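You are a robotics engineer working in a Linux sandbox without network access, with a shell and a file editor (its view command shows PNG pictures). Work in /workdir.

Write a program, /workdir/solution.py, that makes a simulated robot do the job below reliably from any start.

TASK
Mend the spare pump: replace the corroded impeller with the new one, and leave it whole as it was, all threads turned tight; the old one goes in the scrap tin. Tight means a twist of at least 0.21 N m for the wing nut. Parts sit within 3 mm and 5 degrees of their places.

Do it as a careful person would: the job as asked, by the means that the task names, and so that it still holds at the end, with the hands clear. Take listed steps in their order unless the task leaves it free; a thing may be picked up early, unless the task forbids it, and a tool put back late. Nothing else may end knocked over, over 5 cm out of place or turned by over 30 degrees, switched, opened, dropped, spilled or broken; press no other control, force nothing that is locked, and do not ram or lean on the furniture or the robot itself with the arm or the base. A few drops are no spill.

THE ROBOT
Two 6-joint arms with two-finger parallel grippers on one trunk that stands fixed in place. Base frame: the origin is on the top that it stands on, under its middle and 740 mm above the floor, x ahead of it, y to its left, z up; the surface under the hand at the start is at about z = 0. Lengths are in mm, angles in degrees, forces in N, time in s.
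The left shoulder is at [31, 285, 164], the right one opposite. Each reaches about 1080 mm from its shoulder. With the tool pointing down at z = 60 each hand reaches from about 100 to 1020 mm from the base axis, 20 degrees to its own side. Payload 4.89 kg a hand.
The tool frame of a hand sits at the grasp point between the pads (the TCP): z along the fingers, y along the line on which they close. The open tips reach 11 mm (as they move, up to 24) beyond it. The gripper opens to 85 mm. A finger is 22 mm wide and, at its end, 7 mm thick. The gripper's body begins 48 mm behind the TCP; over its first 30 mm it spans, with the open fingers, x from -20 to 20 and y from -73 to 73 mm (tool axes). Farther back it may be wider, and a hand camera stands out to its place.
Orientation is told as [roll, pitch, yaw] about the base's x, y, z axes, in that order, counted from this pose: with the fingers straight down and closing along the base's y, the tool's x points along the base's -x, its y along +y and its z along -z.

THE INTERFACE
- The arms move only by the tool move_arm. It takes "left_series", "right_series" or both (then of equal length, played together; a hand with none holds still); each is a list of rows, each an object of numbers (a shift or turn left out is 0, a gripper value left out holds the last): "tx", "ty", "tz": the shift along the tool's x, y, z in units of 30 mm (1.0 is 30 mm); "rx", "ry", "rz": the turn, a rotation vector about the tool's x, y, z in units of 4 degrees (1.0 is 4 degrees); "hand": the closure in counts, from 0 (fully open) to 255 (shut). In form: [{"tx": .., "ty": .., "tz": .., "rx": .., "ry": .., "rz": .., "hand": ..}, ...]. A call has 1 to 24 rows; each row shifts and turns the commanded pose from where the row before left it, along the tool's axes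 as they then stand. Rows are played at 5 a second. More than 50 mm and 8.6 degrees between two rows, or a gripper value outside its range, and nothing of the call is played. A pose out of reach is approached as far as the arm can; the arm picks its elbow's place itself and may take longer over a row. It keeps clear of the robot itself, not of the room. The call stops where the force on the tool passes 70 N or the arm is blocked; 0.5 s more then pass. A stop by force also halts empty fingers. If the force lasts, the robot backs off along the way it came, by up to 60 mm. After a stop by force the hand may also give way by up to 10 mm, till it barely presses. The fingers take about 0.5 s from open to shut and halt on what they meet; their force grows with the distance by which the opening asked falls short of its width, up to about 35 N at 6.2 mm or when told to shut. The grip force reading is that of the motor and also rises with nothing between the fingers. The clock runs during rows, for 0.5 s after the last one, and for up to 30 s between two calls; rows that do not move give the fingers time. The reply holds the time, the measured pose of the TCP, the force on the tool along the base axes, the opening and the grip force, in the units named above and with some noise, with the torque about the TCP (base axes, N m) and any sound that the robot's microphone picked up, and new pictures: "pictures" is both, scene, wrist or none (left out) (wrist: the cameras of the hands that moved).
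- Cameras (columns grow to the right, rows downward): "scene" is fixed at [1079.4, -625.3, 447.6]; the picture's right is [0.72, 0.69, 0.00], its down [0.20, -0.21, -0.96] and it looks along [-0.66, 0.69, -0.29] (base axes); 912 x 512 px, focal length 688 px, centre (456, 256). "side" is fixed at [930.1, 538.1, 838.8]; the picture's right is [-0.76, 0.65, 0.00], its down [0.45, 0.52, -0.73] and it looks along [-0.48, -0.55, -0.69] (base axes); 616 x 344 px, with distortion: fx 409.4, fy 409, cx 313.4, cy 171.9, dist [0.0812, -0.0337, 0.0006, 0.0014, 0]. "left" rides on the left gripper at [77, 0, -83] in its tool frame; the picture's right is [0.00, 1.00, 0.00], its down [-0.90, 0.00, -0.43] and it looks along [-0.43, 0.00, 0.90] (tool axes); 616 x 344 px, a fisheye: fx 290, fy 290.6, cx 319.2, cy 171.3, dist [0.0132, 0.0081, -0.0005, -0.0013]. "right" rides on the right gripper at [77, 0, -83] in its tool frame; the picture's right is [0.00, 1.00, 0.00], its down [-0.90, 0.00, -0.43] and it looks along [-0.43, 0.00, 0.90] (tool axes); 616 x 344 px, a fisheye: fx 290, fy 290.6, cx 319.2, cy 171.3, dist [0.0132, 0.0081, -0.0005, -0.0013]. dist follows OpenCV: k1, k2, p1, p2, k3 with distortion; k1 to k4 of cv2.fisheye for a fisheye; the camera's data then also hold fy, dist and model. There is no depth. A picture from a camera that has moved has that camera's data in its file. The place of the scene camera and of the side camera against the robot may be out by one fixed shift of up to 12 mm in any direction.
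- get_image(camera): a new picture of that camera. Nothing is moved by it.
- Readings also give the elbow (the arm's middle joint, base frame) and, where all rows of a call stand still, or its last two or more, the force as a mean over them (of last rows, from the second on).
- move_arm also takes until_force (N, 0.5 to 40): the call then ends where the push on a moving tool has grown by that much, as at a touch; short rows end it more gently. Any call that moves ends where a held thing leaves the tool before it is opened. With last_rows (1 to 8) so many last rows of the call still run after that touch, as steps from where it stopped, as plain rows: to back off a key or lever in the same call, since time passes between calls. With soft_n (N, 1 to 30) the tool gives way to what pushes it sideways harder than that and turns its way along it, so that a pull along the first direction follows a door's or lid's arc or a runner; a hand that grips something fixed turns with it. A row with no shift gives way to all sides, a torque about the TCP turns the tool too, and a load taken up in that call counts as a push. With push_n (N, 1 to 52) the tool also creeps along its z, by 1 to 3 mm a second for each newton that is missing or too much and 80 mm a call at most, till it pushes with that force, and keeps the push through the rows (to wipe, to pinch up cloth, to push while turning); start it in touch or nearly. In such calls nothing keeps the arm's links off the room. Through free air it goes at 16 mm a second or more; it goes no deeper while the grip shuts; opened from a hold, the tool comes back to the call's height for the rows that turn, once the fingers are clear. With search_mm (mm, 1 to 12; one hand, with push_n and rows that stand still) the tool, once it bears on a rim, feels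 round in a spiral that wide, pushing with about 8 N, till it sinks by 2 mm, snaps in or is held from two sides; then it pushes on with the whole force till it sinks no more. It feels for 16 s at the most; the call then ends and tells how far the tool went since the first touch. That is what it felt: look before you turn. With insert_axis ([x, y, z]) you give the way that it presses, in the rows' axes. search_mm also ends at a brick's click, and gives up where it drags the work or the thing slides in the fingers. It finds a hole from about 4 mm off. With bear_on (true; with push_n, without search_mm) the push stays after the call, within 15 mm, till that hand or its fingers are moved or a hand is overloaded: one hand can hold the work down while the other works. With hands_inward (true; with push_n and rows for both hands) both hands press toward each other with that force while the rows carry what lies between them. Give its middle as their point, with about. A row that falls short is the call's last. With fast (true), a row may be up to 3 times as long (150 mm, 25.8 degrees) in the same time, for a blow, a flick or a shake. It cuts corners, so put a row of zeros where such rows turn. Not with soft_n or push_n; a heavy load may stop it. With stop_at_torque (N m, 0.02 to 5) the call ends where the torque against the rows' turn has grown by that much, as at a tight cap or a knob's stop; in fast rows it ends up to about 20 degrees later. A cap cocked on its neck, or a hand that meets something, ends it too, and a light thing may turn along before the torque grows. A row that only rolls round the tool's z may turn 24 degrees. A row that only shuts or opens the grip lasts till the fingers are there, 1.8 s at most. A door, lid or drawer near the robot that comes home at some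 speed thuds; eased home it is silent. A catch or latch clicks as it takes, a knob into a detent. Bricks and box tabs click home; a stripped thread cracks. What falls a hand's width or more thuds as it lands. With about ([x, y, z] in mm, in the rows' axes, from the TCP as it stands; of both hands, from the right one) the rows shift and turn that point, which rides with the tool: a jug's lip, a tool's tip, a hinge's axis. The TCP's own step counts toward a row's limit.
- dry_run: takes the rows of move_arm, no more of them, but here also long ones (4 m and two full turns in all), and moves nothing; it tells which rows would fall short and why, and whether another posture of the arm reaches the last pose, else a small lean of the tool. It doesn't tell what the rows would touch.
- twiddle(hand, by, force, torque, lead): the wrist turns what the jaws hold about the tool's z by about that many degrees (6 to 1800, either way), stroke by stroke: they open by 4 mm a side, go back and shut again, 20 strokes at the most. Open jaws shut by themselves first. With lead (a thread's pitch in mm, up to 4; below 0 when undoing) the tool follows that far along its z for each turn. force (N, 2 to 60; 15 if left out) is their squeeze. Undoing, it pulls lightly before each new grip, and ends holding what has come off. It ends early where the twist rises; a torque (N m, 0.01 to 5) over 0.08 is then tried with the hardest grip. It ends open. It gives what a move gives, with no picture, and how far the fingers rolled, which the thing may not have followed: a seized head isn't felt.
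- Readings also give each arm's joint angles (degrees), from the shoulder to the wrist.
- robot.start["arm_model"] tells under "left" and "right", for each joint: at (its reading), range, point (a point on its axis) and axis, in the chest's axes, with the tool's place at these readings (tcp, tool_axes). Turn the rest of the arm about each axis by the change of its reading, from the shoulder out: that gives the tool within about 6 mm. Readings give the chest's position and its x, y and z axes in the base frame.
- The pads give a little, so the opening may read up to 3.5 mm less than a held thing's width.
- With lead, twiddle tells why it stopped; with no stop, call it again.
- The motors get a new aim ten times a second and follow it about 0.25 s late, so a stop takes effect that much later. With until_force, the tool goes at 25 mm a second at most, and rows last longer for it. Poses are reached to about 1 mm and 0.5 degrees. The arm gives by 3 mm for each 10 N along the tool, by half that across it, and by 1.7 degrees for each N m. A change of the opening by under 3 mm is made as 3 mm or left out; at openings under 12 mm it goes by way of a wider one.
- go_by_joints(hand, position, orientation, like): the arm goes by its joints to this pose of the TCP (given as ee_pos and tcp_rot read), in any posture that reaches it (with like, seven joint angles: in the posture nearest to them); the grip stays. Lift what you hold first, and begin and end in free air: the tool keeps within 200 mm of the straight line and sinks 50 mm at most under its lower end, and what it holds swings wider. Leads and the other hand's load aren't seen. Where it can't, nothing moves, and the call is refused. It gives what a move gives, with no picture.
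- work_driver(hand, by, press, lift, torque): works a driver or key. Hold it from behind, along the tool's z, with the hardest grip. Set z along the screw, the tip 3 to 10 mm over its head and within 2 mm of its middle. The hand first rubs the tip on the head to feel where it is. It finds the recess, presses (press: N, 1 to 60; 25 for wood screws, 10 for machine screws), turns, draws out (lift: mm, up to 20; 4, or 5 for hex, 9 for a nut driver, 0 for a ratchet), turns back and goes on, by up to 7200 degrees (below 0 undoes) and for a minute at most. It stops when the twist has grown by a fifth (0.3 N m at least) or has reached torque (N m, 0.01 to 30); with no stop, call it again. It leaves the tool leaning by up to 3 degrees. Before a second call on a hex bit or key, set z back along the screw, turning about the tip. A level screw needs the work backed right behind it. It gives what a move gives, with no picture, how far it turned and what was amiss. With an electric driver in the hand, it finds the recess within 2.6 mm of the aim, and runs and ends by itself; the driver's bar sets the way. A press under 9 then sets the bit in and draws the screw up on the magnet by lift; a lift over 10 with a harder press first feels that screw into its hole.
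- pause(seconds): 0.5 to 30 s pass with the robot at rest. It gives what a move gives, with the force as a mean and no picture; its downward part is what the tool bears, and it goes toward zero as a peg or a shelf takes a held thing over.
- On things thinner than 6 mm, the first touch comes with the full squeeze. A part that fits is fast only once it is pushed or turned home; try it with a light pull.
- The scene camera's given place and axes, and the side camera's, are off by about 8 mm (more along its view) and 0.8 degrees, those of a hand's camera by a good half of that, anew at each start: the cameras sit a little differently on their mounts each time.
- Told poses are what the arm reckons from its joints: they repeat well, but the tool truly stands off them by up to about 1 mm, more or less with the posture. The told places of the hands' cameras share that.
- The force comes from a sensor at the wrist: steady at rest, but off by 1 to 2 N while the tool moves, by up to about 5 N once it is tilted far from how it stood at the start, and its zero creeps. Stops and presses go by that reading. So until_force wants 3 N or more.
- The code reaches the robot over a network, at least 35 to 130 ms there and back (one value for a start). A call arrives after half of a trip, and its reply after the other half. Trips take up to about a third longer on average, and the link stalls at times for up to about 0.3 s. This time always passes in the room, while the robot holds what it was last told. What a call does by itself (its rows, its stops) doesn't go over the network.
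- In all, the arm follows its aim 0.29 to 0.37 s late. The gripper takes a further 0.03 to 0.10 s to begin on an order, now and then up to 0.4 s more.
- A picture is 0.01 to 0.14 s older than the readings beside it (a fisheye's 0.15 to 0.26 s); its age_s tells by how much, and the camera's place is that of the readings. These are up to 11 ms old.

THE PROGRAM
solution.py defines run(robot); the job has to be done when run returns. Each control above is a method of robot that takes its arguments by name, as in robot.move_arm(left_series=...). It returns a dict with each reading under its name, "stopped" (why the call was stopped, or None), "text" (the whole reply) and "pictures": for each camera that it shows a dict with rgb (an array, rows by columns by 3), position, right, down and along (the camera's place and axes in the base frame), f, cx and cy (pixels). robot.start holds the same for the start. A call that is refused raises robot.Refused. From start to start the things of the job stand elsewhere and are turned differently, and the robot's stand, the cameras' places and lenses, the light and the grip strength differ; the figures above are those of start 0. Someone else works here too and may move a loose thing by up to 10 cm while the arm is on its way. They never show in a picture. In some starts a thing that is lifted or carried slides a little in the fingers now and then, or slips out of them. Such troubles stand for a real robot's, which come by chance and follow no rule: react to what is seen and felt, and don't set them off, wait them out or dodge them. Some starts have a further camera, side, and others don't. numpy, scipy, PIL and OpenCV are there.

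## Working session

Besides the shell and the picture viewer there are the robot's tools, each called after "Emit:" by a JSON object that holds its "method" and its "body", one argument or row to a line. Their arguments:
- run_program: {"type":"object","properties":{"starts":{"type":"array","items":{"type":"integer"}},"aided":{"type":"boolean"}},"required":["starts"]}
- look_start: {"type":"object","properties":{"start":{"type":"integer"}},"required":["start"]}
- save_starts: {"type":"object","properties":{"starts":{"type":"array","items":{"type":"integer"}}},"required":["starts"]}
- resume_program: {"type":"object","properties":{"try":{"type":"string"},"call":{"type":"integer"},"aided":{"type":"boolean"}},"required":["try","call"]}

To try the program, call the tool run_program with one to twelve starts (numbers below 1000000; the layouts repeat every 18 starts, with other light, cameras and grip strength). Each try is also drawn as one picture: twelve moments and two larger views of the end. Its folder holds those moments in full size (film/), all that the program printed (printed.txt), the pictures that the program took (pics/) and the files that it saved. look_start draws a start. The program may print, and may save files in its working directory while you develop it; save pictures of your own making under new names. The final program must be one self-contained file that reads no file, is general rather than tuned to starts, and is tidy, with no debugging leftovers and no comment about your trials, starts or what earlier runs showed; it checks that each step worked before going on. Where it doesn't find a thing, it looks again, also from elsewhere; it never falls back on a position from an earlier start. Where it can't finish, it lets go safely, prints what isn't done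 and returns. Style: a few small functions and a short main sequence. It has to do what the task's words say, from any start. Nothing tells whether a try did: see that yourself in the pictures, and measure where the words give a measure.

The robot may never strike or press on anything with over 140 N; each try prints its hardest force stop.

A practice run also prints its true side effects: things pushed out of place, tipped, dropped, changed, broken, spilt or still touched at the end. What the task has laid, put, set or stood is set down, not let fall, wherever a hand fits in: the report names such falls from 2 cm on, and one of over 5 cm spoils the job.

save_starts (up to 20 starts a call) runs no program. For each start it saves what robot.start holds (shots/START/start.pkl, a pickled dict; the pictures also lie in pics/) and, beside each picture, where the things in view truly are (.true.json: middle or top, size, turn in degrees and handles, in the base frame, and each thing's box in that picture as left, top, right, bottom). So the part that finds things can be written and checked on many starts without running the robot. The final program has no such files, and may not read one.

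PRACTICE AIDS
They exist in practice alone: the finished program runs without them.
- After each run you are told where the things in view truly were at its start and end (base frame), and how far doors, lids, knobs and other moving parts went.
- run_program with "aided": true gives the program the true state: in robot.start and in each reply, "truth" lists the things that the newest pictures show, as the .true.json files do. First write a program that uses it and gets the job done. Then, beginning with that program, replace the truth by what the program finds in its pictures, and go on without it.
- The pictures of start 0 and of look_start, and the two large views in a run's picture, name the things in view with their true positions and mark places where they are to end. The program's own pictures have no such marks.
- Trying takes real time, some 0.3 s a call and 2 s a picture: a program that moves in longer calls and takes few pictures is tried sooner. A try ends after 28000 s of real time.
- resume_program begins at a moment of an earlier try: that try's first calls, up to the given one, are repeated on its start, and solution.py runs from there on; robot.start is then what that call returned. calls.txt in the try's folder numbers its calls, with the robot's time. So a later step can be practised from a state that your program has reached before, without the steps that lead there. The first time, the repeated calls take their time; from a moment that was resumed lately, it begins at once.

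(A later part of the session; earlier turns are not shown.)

```bash
cd /workdir/w && wc -l main.py main_v2.py foot.py && sed -n 1,420p main.py
```

```text
  1077 main.py
  1006 main_v2.py
    98 foot.py
  2181 total
"""Replaces the impeller of the spare pump.

Things are found by laying edge models of them over the pictures of the hand cameras.
Lengths are in mm and angles in degrees. A pose is a 4 x 4 matrix in the base frame. A thing's
frame lies in the middle of its foot; a hand's lies at the TCP, z up the wrist, camera towards -x.
"""
from dataclasses import dataclass
from itertools import product

import cv2
import numpy as np
from numpy.linalg import inv, norm
from scipy.ndimage import maximum_filter, uniform_filter
from scipy.optimize import least_squares
from scipy.spatial import ConvexHull
from scipy.spatial.transform import Rotation

BOARD_TOP = 9.0
PUMP_TOP = 154.0
STUD = 60.0  # from the pump's axis
PITCH = 1.25
TIGHT = 0.45  # N m, twice what is asked
OFFSET = 133.3  # of a hand from its arm's plane
WRIST = 168.0  # roll either way from the arm's heading
FAIR = 0.7  # the least quality of a fit that is believed
FLAT = (5, 5, 0, 0, 0, 10)  # how a thing may differ from a guess: x, y, z, roll, pitch, yaw
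FREE = (5, 5, 5, 10, 10, 10)


class Mishap(Exception):
    """A part is not where it should be; it has to be found and taken again."""


class GiveUp(Exception):
    """The job can't be finished."""


# Geometry

def frame(x=0.0, y=0.0, z=0.0, roll=0.0, pitch=0.0, yaw=0.0):
    pose = np.eye(4)
    pose[:3, :3] = Rotation.from_euler("xyz", [roll, pitch, yaw], degrees=True).as_matrix()
    pose[:3, 3] = x, y, z
    return pose


def apply(pose, points):
    return np.asarray(points) @ pose[:3, :3].T + pose[:3, 3]


def wrap(angle):
    return (angle + 180) % 360 - 180


def yaw_of(pose):
    return np.degrees(np.arctan2(pose[1, 0] - pose[0, 1], pose[0, 0] + pose[1, 1]))


def tilt_of(pose):
    return np.degrees(np.arccos(np.clip(pose[2, 2], -1, 1)))


def lattice(*spans):
    return np.stack(np.meshgrid(*spans, indexing="ij"), -1)


def rod(radius, low, high, x=0.0):
    angles = np.radians(np.arange(0, 360, 10 if radius > 8 else 20))
    return [(x + radius * np.cos(a), radius * np.sin(a), z) for a in angles for z in (low, high)]


def at_studs(radius, low, high):
    return [rod(radius, low, high, x) for x in (STUD, -STUD)]


def box(x, y, low, high):
    return lattice((-x, x), (-y, y), (low, high)).reshape(-1, 3)


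def blocked(planes, points, eye):
    """Whether the sight lines from the points to the eye pass through a convex solid."""
    start = points @ planes[:, :3].T + planes[:, 3] + 0.15
    end = planes[:, :3] @ eye + planes[:, 3] + 0.15
    cross = start / (start - end + 1e-12)
    enter = np.where(start > end, cross, 0).max(1)
    leave = np.where(start < end, cross, 1).min(1)
    return np.maximum(enter, 0) < np.minimum(leave, 1)


class Shape:
    """Convex solids of one colour, with points spread along their edges; a share of these shows in a picture."""

    def __init__(self, colour, size, share, *solids):
        self.colour, self.size, self.share, self.solids = colour, size, share, solids
        self.planes, rows = [], []
        for corners in map(np.array, solids):
            hull = ConvexHull(corners)
            self.planes.append(np.unique(hull.equations.round(5), axis=0))
            for (face, k), other in np.ndenumerate(hull.neighbors):
                sides = hull.equations[[face, other], :3]
                if other > face and sides[0] @ sides[1] < 0.999:
                    a, b = corners[np.delete(hull.simplices[face], k)]
                    count = max(1, round(norm(b - a) / (1 + size / 35)))
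                    rows += [[a + (b - a) * (i + 0.5) / count, (b - a) / norm(b - a), *sides] for i in range(count)]
        self.points, self.tangents, *self.sides = np.array(rows).transpose(1, 0, 2)
        self.sharp = (self.sides[0] * self.sides[1]).sum(1) < 0.6
        self.middle = np.array([0, 0, self.points[:, 2].max() / 2])
        radii = norm(self.points[:, :2], axis=1)
        self.radius, self.waist = radii.max(), self.points[radii > 0.9 * radii.max(), 2].mean()

    def lowest(self, pose):
        return apply(pose, self.points)[:, 2].min()

    def at(self, pose):
        """The planes of the solids in the base frame."""
        return [planes @ inv(pose) for planes in self.planes]


# What the things look like. A colour is the middle and the spread of log(red / green) and log(blue / green).

GREY, RED, PINE = (-0.08, 0.08, 0.09, 0.11), (0.72, 0.03, 0.35, 0.2), (0.1, -0.35, 0.15, 0.13)
BRASS, GREEN, ORANGE = (0.2, -1.2, 0.35, 0.65), (-0.48, -0.11, 0.2, 0.15), (0.48, -0.55, 0.22, 0.35)
STEEL = None  # mirrors its surroundings

LID = [rod(47.2, 0, 6), rod(19, 6, 30.5) + rod(17.5, 31, 32), box(58, 9, 0.3, 5.7),
       *at_studs(10.5, 0, 6), *at_studs(3.9, -0.1, 6.1)]
PORTS = [apply(frame(z=97, pitch=90, yaw=yaw), rod(*size))
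         for yaw in (60, 120) for size in ((13.5, 40, 70), (16, 70, 78))]
BODY = [box(75, 75, 0, 4), rod(51.5, 4, 83), rod(47.2, 83, 122), apply(frame(y=-53), box(30, 8, 25, 62)), *PORTS,
        box(58, 9.7, 109.3, 121.7), *at_studs(10.5, 109, 122), *at_studs(2.4, 122, 135)]
WINGS = [[(side * x, y, z) for y in (-1.7, 1.7)
          for x, z in ((6.3, 4), (9, 4), (16.8, 13), (16.2, 22), (12.6, 22), (6.3, 13))] for side in (1, -1)]
WHEEL = [rod(33.2, 0, 3), rod(12, 3, 20), rod(4.4, -0.1, 20.1)]
FITTED_LID = [apply(frame(z=122), solid) for solid in LID]

PUMP_OPEN = Shape(GREY, 100, 0.65, *BODY, *[rod(radius, 121, 122.1) for radius in (42.1, 39.4, 35.4)])
PUMP_COVERED = Shape(GREY, 100, 0.58, *BODY, *FITTED_LID)
PUMP_WHOLE = Shape(GREY, 100, 0.58, *BODY, *FITTED_LID, *at_studs(8.5, 128, 141), *at_studs(3.2, 128, 141.1))
COVER = Shape(GREY, 80, 0.66, *LID)
NUT = Shape(STEEL, 20, 0.5, rod(8.5, 0, 13), rod(3.2, -0.1, 13.1), *WINGS)
RETAINER = Shape(ORANGE, 17, 0.64, rod(8.3, 0, 14.4), rod(4.6, -0.1, 10))
NEW_IMPELLER, OLD_IMPELLER = Shape(BRASS, 60, 0.6, *WHEEL), Shape(GREEN, 60, 0.6, *WHEEL)
TIN = Shape(RED, 150, 0.52, [*box(73.5, 69.5, 0, 32), *box(69.5, 73.5, 0, 32)])
BOARD = Shape(PINE, 280, 0.65, box(140, 150, 0, BOARD_TOP))


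@dataclass(eq=False)
class Thing:
    name: str
    shape: Shape
    pose: np.ndarray = None


@dataclass(eq=False)
class Part(Thing):
    home: np.ndarray = None  # its place in the pump's frame
    height: float = 0.0  # of the TCP over its foot in a proper grip
    width: float = 0.0  # between the jaws
    opening: float = 0.0
    holds: tuple = ()  # for rough grips: x, z and yaw of a spot on it, its width there, least and most pitch
    spins: tuple = tuple(range(0, 360, 15))  # the hand's yaws against it that make a proper grip
    threaded: bool = False
    held: np.ndarray = None  # its pose in the hand's frame
    rough: bool = False  # held just to be stood up or scrapped
    misses: int = 0


# Seeing

def fingertip(opening):
    """How far the fingers reach beyond the TCP."""
    return np.interp(opening, (45, 60, 85), (23.5, 21, 10.5))


class View:
    """One picture of a hand camera."""

    def __init__(self, picture, hand, opening, mount):
        self.picture, self.mount, self.weights = picture, mount, {}
        self.free = np.ones(picture["rgb"].shape[:2], np.float32)
        self.told = np.eye(4)
        self.told[:3] = np.transpose([picture[key] for key in ("right", "down", "along", "position")])
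        self.rgb = cv2.GaussianBlur(picture["rgb"].astype(np.float32), (0, 0), 0.7)
        logs = np.log(self.rgb + 4)
        self.tint = logs[..., [0, 2]] - logs[..., [1]]
        self.tint -= np.median(self.tint[-40:, 110:180], axis=(0, 1))  # a black finger gives the colour cast
        root = 24 * np.sqrt(self.rgb + 10)
        vivid = 2 * root - root.mean(2, keepdims=True)
        self.gx, self.gy = (cv2.Sobel(vivid, -1, *order, scale=1 / 8) for order in ((1, 0), (0, 1)))
        xx, yy, xy = (self.gx ** 2).sum(2), (self.gy ** 2).sum(2), (self.gx * self.gy).sum(2)
        energy = xx + yy + 4 * np.median(xx + yy) + 4
        self.grain = np.dstack([xx - yy, 2 * xy]) / energy[..., None]
        profile = ((-1, 0), (8, 0), (19, 18), (49, 75), (-1, 75))
        self.screens = [ConvexHull(apply(hand, [(x, side * (opening / 2 + y), z - fingertip(opening) - 0.5)
                                                for x in (-12, 12) for y, z in profile])).equations for side in (1, -1)]

    @property
    def camera(self):
        return self.told @ frame(*self.mount)

    def project(self, points):
        q, lens = apply(inv(self.camera), points), self.picture
        radius = np.hypot(q[..., 0], q[..., 1]) + 1e-9
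        angle = np.arctan2(radius, q[..., 2])
        scale = angle * (1 + angle ** 2 * np.polyval(lens["dist"][::-1], angle ** 2)) / radius
        return q[..., :2] * scale[..., None] * (lens["f"], lens["fy"]) + (lens["cx"], lens["cy"])

    def hide(self, shape, pose):
        """Notes that a known thing stands in the way."""
        for pixel in self.edges(shape, pose)[1].round().astype(int):
            cv2.circle(self.grain, pixel, 3, 0, -1)
        self.screens += shape.at(pose)
        for corners in shape.solids:
            cv2.fillConvexPoly(self.free, cv2.convexHull(self.project(apply(pose, corners)).astype(np.int32)), 0)

    def paint(self, colour):
        """How well each pixel fits the colour; steel shows by differing from what lies round it."""
        if colour is STEEL:
            odd = norm(self.rgb - cv2.medianBlur(self.rgb.astype(np.uint8), 31), axis=2) ** 2
            return odd / (odd + 900)
        return 1 / (1 + (((self.tint - colour[:2]) / colour[2:]) ** 2).sum(2).astype(np.float32) ** 2)

    def favour(self, colour):
        """Full weight for edges beside the colour, half for others."""
        if colour not in self.weights:
            self.weights[colour] = 0.5 + 0.5 * cv2.dilate(cv2.blur(self.paint(colour), (3, 3)), np.ones((7, 7)))
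        return self.weights[colour]

    def edges(self, shape, pose):
        """The shape's edge points that should show, their pixels, and their normals in the picture."""
        eye = apply(inv(pose), self.camera[:3, 3])
        a, b = (((eye - shape.points) * side).sum(1) > 0 for side in shape.sides)
        shown = np.flatnonzero((a != b) | (a & shape.sharp))
        for planes in shape.planes + [screen @ pose for screen in self.screens]:
            shown = shown[~blocked(planes, shape.points[shown], eye)]
        points = shape.points[shown]
        pixels = self.project(apply(pose, points))
        along = self.project(apply(pose, points + 0.1 * shape.tangents[shown])) - pixels
        normals = along[:, ::-1] * (1, -1) / (norm(along, axis=1, keepdims=True) + 1e-9)
        inside = ((pixels > 3) & (pixels < np.array(self.rgb.shape[1::-1]) - 4)).all(1)
        return points[inside], pixels[inside], normals[inside]

    def snap(self, pixels, normals, reach):
        """For each point the picture's nearest edge of like direction, and how clear that is."""
        steps = np.linspace(-reach, reach, 41)
        lines = pixels[:, None] + normals[:, None] * steps[:, None]
        gx, gy = sample(self.gx, lines), sample(self.gy, lines)
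        nx, ny = normals.T[:, :, None, None]
        across, along = norm(gx * nx + gy * ny, axis=2), norm(gx * ny - gy * nx, axis=2)
        peaks = across == maximum_filter(across, (1, 3), mode="constant", cval=1e9)
        clear = np.maximum(across - 1.5 * along, 0) * peaks
        clear /= clear + 4
        best = np.arange(len(pixels)), (clear * np.exp(-(steps / reach) ** 2)).argmax(1)
        return lines[best], clear[best]


def sample(image, pixels):
    return cv2.remap(image, pixels.astype(np.float32), None, cv2.INTER_LINEAR)


def showing(views, shape, pose):
    return [(view, *edges) for view in views for edges in [view.edges(shape, pose)] if len(edges[0])]


def hits(views, shape, pose):
    """How well the pictures bear out each edge point of the shape; about 1 on average for the true pose."""
    scores = [np.zeros(20)]
    for view, _, pixels, normals in showing(views, shape, pose):
        found, clear = view.snap(pixels, normals, 2.0)
        near = np.exp(-((found - pixels) ** 2).sum(1) / 2)
        score = np.minimum(2 * clear, 1) * near * sample(view.favour(shape.colour), pixels[None])[0]
        scores.append(score[np.unique(pixels // 2, axis=0, return_index=True)[1]])
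    return np.concatenate(scores) / shape.share


def quality(views, shape, pose):
    return hits(views, shape, pose).mean()


def evidence(views, shape, pose):
    """How far the hits stand out from chance, so that a half-hidden fit counts for less; nil under the bench."""
    found = hits(views, shape, pose)
    return (found - 0.45).sum() / np.sqrt(len(found)) * (shape.lowest(pose) > -4)


def refine(views, shape, pose, slack, yaw=0.0, mount=None):
    """Moves the pose (and the camera's mount, if given) till the shape's edges lie on the pictures'."""
    pivot = frame(*apply(pose, shape.middle), yaw=yaw)
    spread = np.r_[slack, np.repeat((4, 0.5), 3) * (mount is not None)]
    change, free = np.r_[np.zeros(6), np.zeros(6) if mount is None else mount], spread > 0

    def moved(values):
        change[free] = values
        if mount is not None:
            mount[:] = change[6:]
        return pivot @ frame(*change[:6]) @ inv(pivot) @ pose

    def misses(values, pairs):
        now = moved(values)
        return np.concatenate([((view.project(apply(now, points)) - found) * normals).sum(1) * clear
                               for view, points, normals, found, clear in pairs] + [values / spread[free]])

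    values = change[free]
    for reach in (4, 3, 2, 1.5) if mount is None else (8, 6, 4, 3, 2, 2, 1.5):
        pairs = [(view, points, normals, *view.snap(pixels, normals, reach))
                 for view, points, pixels, normals in showing(views, shape, moved(values))]
        values = least_squares(misses, values, args=(pairs,), loss="cauchy", f_scale=reach / 5, max_nfev=12).x
    return moved(values)


def sweep(views, shape, poses, reach, yaw=0.0, blur=1.0):
    """Shifts each pose to where it fits best within reach (x, y, z) and gives them, the best first."""
    step = blur * min(norm(view.camera[:3, 3] - apply(poses[0], shape.middle)) for view in views) / 110
    grains = {view: cv2.GaussianBlur(view.grain, (0, 0), blur) for view in views}
    spans = [step * np.arange(-round(r / step), round(r / step) + 1) for r in reach]
    shifts = apply(frame(yaw=yaw), lattice(*spans).reshape(-1, 3))
    tried = []
    for pose in poses:
        total, count = np.zeros(len(shifts)), 20
        for view, points, _, normals in showing(views, shape, pose):
            some = slice(None, None, 1 + len(points) // 100)
            nx, ny = normals[some].T
            pixels = view.project(apply(pose, points[some]) + shifts[:, None])
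            alike = (sample(grains[view], pixels) * np.transpose([nx * nx - ny * ny, 2 * nx * ny])).sum(2)
            total += (alike * sample(view.favour(shape.colour), pixels)).mean(1) * len(points)
            count += len(points)
        tried.append((total.max() / np.sqrt(count), frame(*shifts[total.argmax()]) @ pose))
    return [pose for _, pose in sorted(tried, key=lambda pair: -pair[0])]


def match(views, shape, poses, reach, slack=FLAT, yaw=0.0):
    """The quality and the pose of the best fit near any of the poses."""
    fits = [refine(views, shape, pose, slack, yaw) for pose in sweep(views, shape, poses, reach, yaw)[:3]]
    return max(((quality(views, shape, pose), pose) for pose in fits), key=lambda pair: pair[0])


def patches(views, shape, middle, reach, heights):
    """Points where the views agree on a patch of the shape's colour and size, the clearest first."""
    span = np.arange(-reach, reach, shape.size / 6)
    grid = lattice(middle[0] + span, middle[1] + span, heights)
    total, seen = 0, 0.3
    for view in views:
        pixels = view.project(grid).reshape(len(span), -1, 2)
        brightness = view.rgb.max(2)
        exposed = view.free * (brightness > 45) * ((brightness < 252) | (shape.colour is STEEL))
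        total, seen = total + sample(view.paint(shape.colour) * exposed, pixels), seen + sample(exposed, pixels)
    share = (total / seen).reshape(grid.shape[:3])
    contrast = uniform_filter(share, (5, 5, 1)) - uniform_filter(share, (11, 11, 1))
    peaks = contrast == maximum_filter(contrast, 5)
    return grid[peaks][np.argsort(-contrast[peaks])]


def spun(pose, angles):
    return [pose @ frame(yaw=angle) for angle in angles]


def sight(views, thing, reach=12, turn=12):
    """Whether the thing shows about where it is believed to be; if so its pose is updated."""
    score, pose = match(views, thing.shape, spun(thing.pose, range(-turn, turn + 1, 6)), (reach, reach, 0))
    if score > FAIR:
        thing.pose = pose
    return score > FAIR


def spot_upright(views, thing, middle, reach, foot=0.0):
    """Looks for a thing that stands on a known level."""
    shape = thing.shape
    top = foot + min(2 * shape.middle[2], 128)
    for x, y, _ in patches(views, shape, middle, reach, [top])[:3]:
        poses = spun(frame(x, y, foot), range(0, 360, 6))
        score, pose = match(views, shape, poses, (15 + shape.size / 6,) * 2 + (0,))
        if score > FAIR:
            thing.pose = pose
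            return True
    return False


def tumbled(views, shape, point):
    """The best fit of a shape that lies anyhow near a point, sought from coarse to fine and either way up."""
    spins, blur = range(0, 180, 15) if shape in (NUT, COVER) else [0], max(1, shape.size / 20)
    poses = [frame(*point, roll=tilt, yaw=yaw) @ frame(*-shape.middle)
             for tilt in range(0, 181, 20) for yaw in range(0, 360, 24)]
    poses = sweep(views, shape, poses, (5 + shape.size / 4,) * 3, blur=blur)[:6]
    poses = [pose @ frame(0, 0, 0, *lean) for pose in poses for lean in product((-9, 0, 9), repeat=2)]
    poses = sweep(views, shape, poses, (2 + shape.size / 10,) * 3, blur=max(1, blur / 2))[:2]
    ways = [refine(views, shape, pose, FREE) @ flip
            for pose in poses for flip in (frame(), frame(z=2 * shape.waist, roll=180))]
    fits = [refine(views, shape, sweep(views, shape, spun(way, spins), (3, 3, 3))[0], FREE) for way in ways]
    return max(fits, key=lambda pose: evidence(views, shape, pose))


def steadied(views, part, pose):
    """The same pose but truly upright, on a known level if one is near, unless the pictures speak against that."""
    level = next((z for z in (part.home[2, 3], BOARD_TOP, 0) if abs(z - pose[2, 3]) < 3), pose[2, 3])
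    upright = refine(views, part.shape, frame(*pose[:2, 3], level, yaw=yaw_of(pose)), FLAT)
    fair = tilt_of(pose) < 10 and evidence(views, part.shape, upright) > 0.75 * evidence(views, part.shape, pose)
    return upright if fair else pose


def spot_fallen(views, part, middle, reach, bench):
    """Looks for a part that may lie anyhow, on the bench or on top of the pump."""
    shape, pump = part.shape, bench.pump
    high = patches(views, shape, pump.pose[:3, 3], 70, (122, 130, 138, 146))
    for view in views:
        view.hide(pump.shape, pump.pose @ frame(z=-12 * (part in (bench.old, bench.new))))
    low = patches(views, shape, middle, reach, (8, 16, 24, 32))
    twins = [apply(other.pose, shape.middle) for other in bench.parts if other.shape is shape and other is not part]
    for point in (*low[:1], *high[:2], *low[1:5 if shape is NUT else 3]):
        pose = tumbled(views, shape, point)
        if evidence(views, shape, pose) > 5.5 and all(norm(apply(pose, shape.middle) - twin) > 14 for twin in twins):
            part.pose = max(spun(steadied(views, part, pose), (0, 180)), key=lambda way: way[:3, 0] @ part.pose[:3, 0])
            return True
    return False


# Moving

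def pose_of(aim):
    """An aim is x, y, z, a lean (a level rotation vector) and a yaw that is not wrapped."""
    pose = frame(*aim[:3])
```

```bash
cd /workdir/w && sed -n 420,760p main.py
```

```text
    pose = frame(*aim[:3])
    pose[:3, :3] = Rotation.from_rotvec([*aim[3:5], 0], degrees=True).as_matrix()
    return pose @ frame(yaw=aim[5])


def aim_of(pose, near):
    yaw = near + wrap(yaw_of(pose) - near)
    lean = Rotation.from_matrix((pose @ frame(yaw=-yaw))[:3, :3]).as_rotvec(degrees=True)
    return np.array([*pose[:3, 3], *lean[:2], yaw])


def shifted(aim, dz=0.0, turn=0.0):
    return aim + (0, 0, dz, 0, 0, turn)


def rows_between(start, goal, count):
    gap, flip = goal - start, np.array([-1, 1, -1])
    for i in range(count):
        move = inv(pose_of(start + gap * i / count)) @ pose_of(start + gap * (i + 1) / count)
        shift, spin = move[:3, 3] * flip / 30, Rotation.from_matrix(move[:3, :3]).as_rotvec(degrees=True) * flip / 4
        yield dict(zip(("tx", "ty", "tz", "rx", "ry", "rz"), np.r_[shift, spin].round(8).tolist()))


def count_rows(gap, step):
    turn = 8 if gap[:5].any() else 22.6
    return int(np.ceil(max(norm(gap[:3]) / step, (norm(gap[3:5]) + abs(gap[5])) / turn, 1)))


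class Arm:
    def __init__(self, robot, name):
        self.robot, self.name, self.reply = robot, name, robot.start
        self.side = 1 if name == "left" else -1
        self.base = np.array(robot.start["arm_model"][name]["point"][0][:2])
        self.mount = np.zeros(6)
        self.part = None
        self.aim = self.measured()
        self.start_heading = self.heading(self.aim)

    def read(self, key):
        return self.reply[f"{self.name}_{key}"]

    @property
    def pose(self):
        return frame(*self.read("ee_pos"), *self.read("tcp_rot"))

    @property
    def width(self):
        return self.read("gripper_width")

    @property
    def push(self):
        return self.read("contact_force")[2]

    def measured(self):
        joints = self.read("joint angles")
        return aim_of(self.pose, self.side * (joints[6] - joints[0]))

    def heading(self, point):
        """The hand's yaw at a point when the wrist is in the middle of its roll."""
        x, y = point[:2] - self.base
        return np.degrees(np.arctan2(y, x) + self.side * np.arcsin(min(OFFSET / np.hypot(x, y), 1)))

    def aim_at(self, pose, roll=0.0):
        """The aim for a pose, with the wrist's roll as near to the given one as can be."""
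        return aim_of(pose, self.heading(pose[:3, 3]) + roll)

    def roll_for(self, pose):
        return wrap(yaw_of(pose) - self.heading(pose[:3, 3]))

    def wrist(self, pose):
        """The middles of the wrist's two joints and of the forearm's end."""
        outer = apply(pose, (0, 0, 242))
        across = frame(yaw=self.heading(outer))[:3, 1]
        inner = outer + 100 * np.cross(pose[:3, 2], across) / norm(np.cross(pose[:3, 2], across))
        return np.array([outer, inner, inner + OFFSET * self.side * across])

    def reaches(self, path):
        rows = [row for start, goal in zip([self.aim, *path], path) for row in rows_between(start, goal, 6)]
        return "fall short" not in self.robot.dry_run(**{f"{self.name}_series": rows})["text"]

    def go(self, *goals, step=40.0, **guards):
        """Goes through aims, and openings of the jaws. Tells whether it was stopped on the way."""
        rows, start, end = [], self.aim, self.aim
        for goal in goals:
            if np.isscalar(goal):
                rows.append({"hand": 255 * (1 - goal / 85)})
            else:
                rows, end = rows + list(rows_between(end, goal, count_rows(goal - end, step))), goal
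        for first in range(0, len(rows), 24):
            self.reply = self.robot.move_arm(**{f"{self.name}_series": rows[first:first + 24]}, **guards)
            if self.reply["stopped"]:
                break
        stopped = self.reply["stopped"]
        if stopped and guards and len(goals) == 1:
            gap = end - start
            end = start + gap * np.clip((self.measured() - start) @ gap / (gap @ gap + 1e-9), 0, 1)
        self.aim = self.measured() if stopped and not guards else end
        if self.part and (self.width < 2 or "left the tool" in str(stopped)):
            part, self.part = self.part, None
            back = (start - self.aim)[:2]  # the hand has gone on a little since
            part.pose = frame(*back * min(1, 70 / (norm(back) + 1))) @ self.pose @ part.held
            raise Mishap(f"the {part.name} slipped out")
        return bool(stopped)

    def settle(self):
        """Comes to rest in free air and brings the aim in line with where the hand is."""
        self.reply = self.robot.pause(seconds=0.5)
        error = self.measured() - self.aim
        self.aim = self.aim + error * (1 if norm(error) > 1.5 else 0.4)

    def look(self):
        self.settle()
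        picture = self.robot.get_image(camera=self.name)["pictures"][self.name]
        return View(picture, self.pose, self.width, self.mount)

    def past_load(self, view):
        view.screens += self.part.shape.at(self.pose @ self.part.held) if self.part else []
        return view

    def let_go(self, opening=None):
        """Opens the jaws and draws back along the fingers."""
        part, self.part = self.part, None
        if part:
            part.pose = self.pose @ part.held
        self.go(opening or min(self.width + 20, 85))
        self.go(aim_of(pose_of(self.aim) @ frame(z=32), self.aim[5]))

    def park(self):
        """Draws the hand in and up without swinging the shoulder outwards."""
        x, y, _ = apply(frame(*self.base, yaw=self.start_heading), (280, -OFFSET * self.side, 0))
        self.go(np.r_[self.aim[:2], max(self.aim[2], 380), self.aim[3:]], np.array([x, y, 580, 0, 0, self.start_heading]))


class Bench:
    """What is known of the things of the job."""

    def __init__(self):
        self.pump, self.board, self.tin = Thing("pump", PUMP_WHOLE), Thing("board", BOARD), Thing("scrap tin", TIN)
        wings, hub = (0, 15, 90, 33.5, -180, 180), (0, 13, 0, 23.5, -45, 45)
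        barrel, rim = (0, 7, 0, 17, -180, 180), (0, 1.5, 0, 66, -180, 180)
        knob, ear = [(0, 22, yaw, 38, -60, 60) for yaw in (0, 90)], (-63, 3, 90, 21, -180, 0)
        self.nuts = [Part("wing nut", NUT, None, frame(x, 0, 128), 26.5, 16.5, 46, (wings, barrel), (0, 180), True)
                     for x in (STUD, -STUD)]
        self.cover = Part("cover", COVER, None, frame(z=122), 36, 38, 60, (*knob, ear), (90, 270))
        self.retainer = Part("shaft retainer", RETAINER, None, frame(z=132), 28, 17, 35, (barrel,))
        self.old = Part("corroded impeller", OLD_IMPELLER, None, frame(z=112), 31.5, 23.5, 42, (hub, rim))
        self.new = Part("new impeller", NEW_IMPELLER, None, frame(z=112), 31.5, 23.5, 42, (hub, rim))
        self.parts = [*self.nuts, self.cover, self.retainer, self.old, self.new]

    def others(self, part):
        return [other for other in self.parts if other is not part and other.pose is not None]

    def is_home(self, part):
        off = inv(self.pump.pose @ part.home) @ part.pose
        return norm(off[:3, 3]) < 3.5 and tilt_of(off) < 4

    def in_tin(self, pose):
        return abs(apply(inv(self.tin.pose), pose[:3, 3]) - (0, 0, -20)).max() < 50


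def route(bench, arm, goal):
    """The way up, across and down to an aim, high enough for the hand and its load to clear what lies between."""
    if norm(goal[:2] - arm.aim[:2]) < 12 and norm(goal[3:] - arm.aim[3:]) < 30:
        return [goal]
    part, line = arm.part, np.linspace(arm.aim[:2], goal[:2], 30)
    hang = 24 if not part else norm(apply(part.held, part.shape.points), axis=1).max() if part.rough else part.height
    by_pump = norm(line - bench.pump.pose[:2, 3], axis=1).min() < 175 or norm(goal[3:5] - arm.aim[3:5]) > 20
    level = (PUMP_TOP if by_pump else 45) + 16 + hang
    level = max(level, min(arm.aim[2], goal[2]), min(max(arm.aim[2], goal[2]), 380) if not part else 0)
    return [np.r_[aim[:2], max(aim[2], level), aim[3:]] for aim in (arm.aim, goal)] + [goal]


def travel(bench, arm, goal, opening=None):
    for _ in range(2):
        stopped = arm.go(*route(bench, arm, goal)[:-1], *([opening] if opening else []), goal)
        if not stopped and norm(arm.measured()[:3] - goal[:3]) < 8:
            return
        arm.settle()
    raise GiveUp(f"the {arm.name} arm can't get to {goal[:3].round()}")


def look_from(bench, arm, point, z, roll=0.0, ahead=0.0, aside=0.0):
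    """A view from a hand over a point, with the wrist rolled and the hand set off in its own frame."""
    pose = frame(*point[:2], z, yaw=arm.heading(point) + roll) @ frame(ahead, aside)
    travel(bench, arm, arm.aim_at(pose, roll), None if arm.part else 85)
    return arm.past_load(arm.look())


# Finding

def find_pump(bench, arms):
    """Surveys the bench from the parked hands and gives each hand's views."""
    views = {arm: [] for arm in arms}
    for arm in arms:
        arm.park()
    for roll in (0, -70, 70):
        for arm in arms:
            arm.go(np.r_[arm.aim[:5], arm.start_heading + roll])
            views[arm].append(arm.look())
        if any(spot_upright([views[arm][-1]], bench.pump, (450, 0), 400) for arm in arms):
            return views
    raise GiveUp("the pump is not to be seen")


def calibrate(bench, arm):
    """Finds how the hand's camera sits on its mount, from views of the pump from four sides."""
    pump, views, shifts = bench.pump, [], []
    if not spot_upright([look_from(bench, arm, pump.pose[:3, 3], 330)], pump, pump.pose[:3, 3], 200):
        hunt(bench, arm, pump)
    for roll, z, ahead, aside in ((135, 280, 0, -70), (45, 200, 20, 45), (-45, 200, 20, -45), (-135, 260, 0, 70)):
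        views.append(look_from(bench, arm, pump.pose[:3, 3], z, roll, ahead, aside))
        shifts.append(match(views[-1:], pump.shape, [pump.pose], (24, 24, 15), (5, 5, 5, 0, 0, 3))[1][:3, 3])
    system = np.vstack([np.c_[np.eye(3)[:, :2], -view.told[:3, :3]] for view in views])
    x, y, *arm.mount[:3] = np.linalg.lstsq(system, np.concatenate(shifts), rcond=None)[0]
    pump.pose = refine(views, pump.shape, frame(x, y, yaw=yaw_of(pump.pose)), FLAT, mount=arm.mount)
    if quality(views, pump.shape, pump.pose) < FAIR:
        raise GiveUp(f"the {arm.name} camera's views of the pump don't agree")
    return views


def find_board(bench, arm, views):
    """Looks for the board's outline wherever it would bear the new impeller."""
    place = bench.new.pose[:3, 3]
    for roll in (0, 90, -90):
        views = views + [look_from(bench, arm, place, 420, roll)]
        poses = sweep(views[-1:], BOARD, spun(frame(*place[:2]), range(0, 180, 4)), (170, 170, 0))
        score, bench.board.pose = match(views, BOARD, poses[:6], (10, 10, 0))
        if score > FAIR:
            return
    raise GiveUp("the board is not to be seen")


def find_standing(bench, arm, views, thing, foot=0.0):
    """Finds a thing near the pump in the views at hand, else in new ones from higher up."""
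    middle = bench.pump.pose[:3, 3]
    for roll in (0, 110, -110, None):
        if spot_upright(views, thing, middle, 520, foot):
            return
        if roll is not None:
            views = views[-2:] + [look_from(bench, arm, middle, 420, roll)]
    raise GiveUp(f"the {thing.name} is not to be seen")


def hunt(bench, arm, thing):
    """Looks for a thing that has been moved or has fallen: round its last place, then farther off."""
    last, pump = thing.pose[:3, 3], bench.pump.pose[:3, 3]
    for middle, z, reach in ((last, 230, 150), (last, 330, 280), (pump, 230, 150), (bench.board.pose[:3, 3], 230, 220)):
        views = [look_from(bench, arm, middle, z, roll, -40) for roll in (135, 45, -45, -135)]
        if isinstance(thing, Part):
            if spot_fallen(views, thing, middle, reach, bench):
                return
        elif sight(views, thing) or spot_upright(views, thing, middle, reach + 150):
            return
    raise GiveUp(f"the {thing.name} is lost")


def locate(bench, arm, thing, above=55):
    """Looks at a thing from above, and hunts for it if it is no longer there."""
    top = apply(thing.pose, thing.shape.points)[:, 2].max()
    by_pump = norm(thing.pose[:2, 3] - bench.pump.pose[:2, 3]) < 150
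    view = look_from(bench, arm, thing.pose[:3, 3], max(top, PUMP_TOP * by_pump) + above, ahead=15)
    if not sight([view], thing, 25, 90 if thing.shape is NUT else 12):
        hunt(bench, arm, thing)


def check(bench, arm, part, foot):
    """Looks at a part that has just been let go, expected upright with its foot at a point."""
    part.pose = frame(*foot, yaw=yaw_of(part.pose))
    if not sight([arm.look()], part, 6, 30):
        hunt(bench, arm, part)


# Taking and laying

def hand_points(opening):
    """Points over the fingers, the gripper's body, the camera and the wrist, with a little to spare."""
    tip, side = fingertip(opening), np.array([[1, 1, 1], [1, -1, 1]])[:, None]
    finger = [(x, opening / 2 + y, z - tip) for x in (-11, 0, 11) for z in range(0, 72, 6)
              for y in (-1, 9 if z < 15 else 12 + z / 2)]
    return np.vstack([(side * finger).reshape(-1, 3),
                      lattice((-24, 24), range(-76, 77, 19), (46, 78)).reshape(-1, 3),
                      lattice((-105, -80, -55), (-30, 0, 30), (60, 105)).reshape(-1, 3),
                      *[rod(52, z, z + 25)[::3] for z in range(80, 280, 50)]])


def is_clear(bench, arm, part, pose, opening, floor):
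    """Whether the open hand gets to a pose, from above and then along its fingers, without meeting anything."""
    way = [frame(z=up) @ pose @ frame(z=back) for up, back in ((120, 32), (80, 32), (40, 32), (0, 32), (0, 16), (0, 0))]
    points = np.vstack([apply(step, hand_points(opening)) for step in way])
    things = [bench.pump, *bench.others(part), *[bench.tin] * (not bench.in_tin(frame(*pose[:2, 3])))]
    if points[:, 2].min() < floor or abs(arm.roll_for(pose)) > WRIST or any(
            ((points @ planes[:, :3].T + planes[:, 3]).max(1) < -2.6).any()
            for thing in things for planes in thing.shape.at(thing.pose)):
        return False
    if tilt_of(pose) < 2:
        return True
    joints = arm.wrist(pose)
    by_pump = norm(joints[:, :2] - bench.pump.pose[:2, 3], axis=1) < 140
    path = [*route(bench, arm, arm.aim_at(way[3])), arm.aim_at(pose)]
    return (joints[:, 2] > 75 + PUMP_TOP * by_pump).all() and arm.reaches(path)


def strain(arm, pose):
    """How awkward a pose is; a wrist that leans back towards the robot may meet the leaflet."""
    inwards = max(0, 480 - norm(arm.wrist(pose)[0, :2]))
    return abs(arm.roll_for(pose)) / 20 + tilt_of(pose) * (0.5 + inwards / 100)


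def righting(part, held):
    """The tilt that is left, and the hand's pitch, that stand a held part most nearly upright on a board."""
    def fault(turn):
        return tilt_of(turn @ held) + 5 * max(0, part.shape.lowest(turn @ held) - apply(turn, hand)[:, 2].min() - 4)

    hand = hand_points(part.width)
    return min((fault(frame(pitch=pitch)), pitch) for pitch in range(-60, 61, 5))


def rough_grips(bench, part):
    """Grips from any side, with their cost: (cost, hand's pose in the part's frame, width, opening)."""
    for (x, z, yaw, width, least, most), (ahead, depth) in product(part.holds, ((0, 7), (4, 4), (-4, 4))):
        for pitch in range(least, most + 1, 15):
            grip = frame(yaw=yaw) @ frame(x, 0, z, pitch=pitch) @ frame(ahead, 0, fingertip(width) - depth)
            yield (part is not bench.old) * 2 * righting(part, inv(grip))[0] - 5 * depth, grip, width, width + 16


def choose_grip(bench, arm, part):
    """The best clear grip, a proper one if can be; after misses chance has a say."""
    luck = np.random.default_rng(part.misses)
    for part.rough, grips in enumerate(([(0, frame(z=part.height), part.width, part.opening)], rough_grips(bench, part))):
        ways = [(cost, frame(yaw=spin) @ grip, *jaws) for cost, grip, *jaws in grips for spin in part.spins]
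        ways = [way for way in ways if tilt_of(part.pose @ way[1]) < 66]
        ways.sort(key=lambda way: way[0] + strain(arm, part.pose @ way[1]) + 25 * part.misses * luck.random())
        for _, grip, width, opening in ways:
            if is_clear(bench, arm, part, part.pose @ grip, opening, part.shape.lowest(part.pose) + 0.5):
                return grip, width, opening
    raise GiveUp(f"the {part.name} lies where the hand can't take it")


def approach(bench, arm, part, grip, opening, roll=0.0):
    """Brings the open fingers round the part, with a last look at it on the way."""
    travel(bench, arm, arm.aim_at(part.pose @ grip @ frame(z=32), roll), opening)
```

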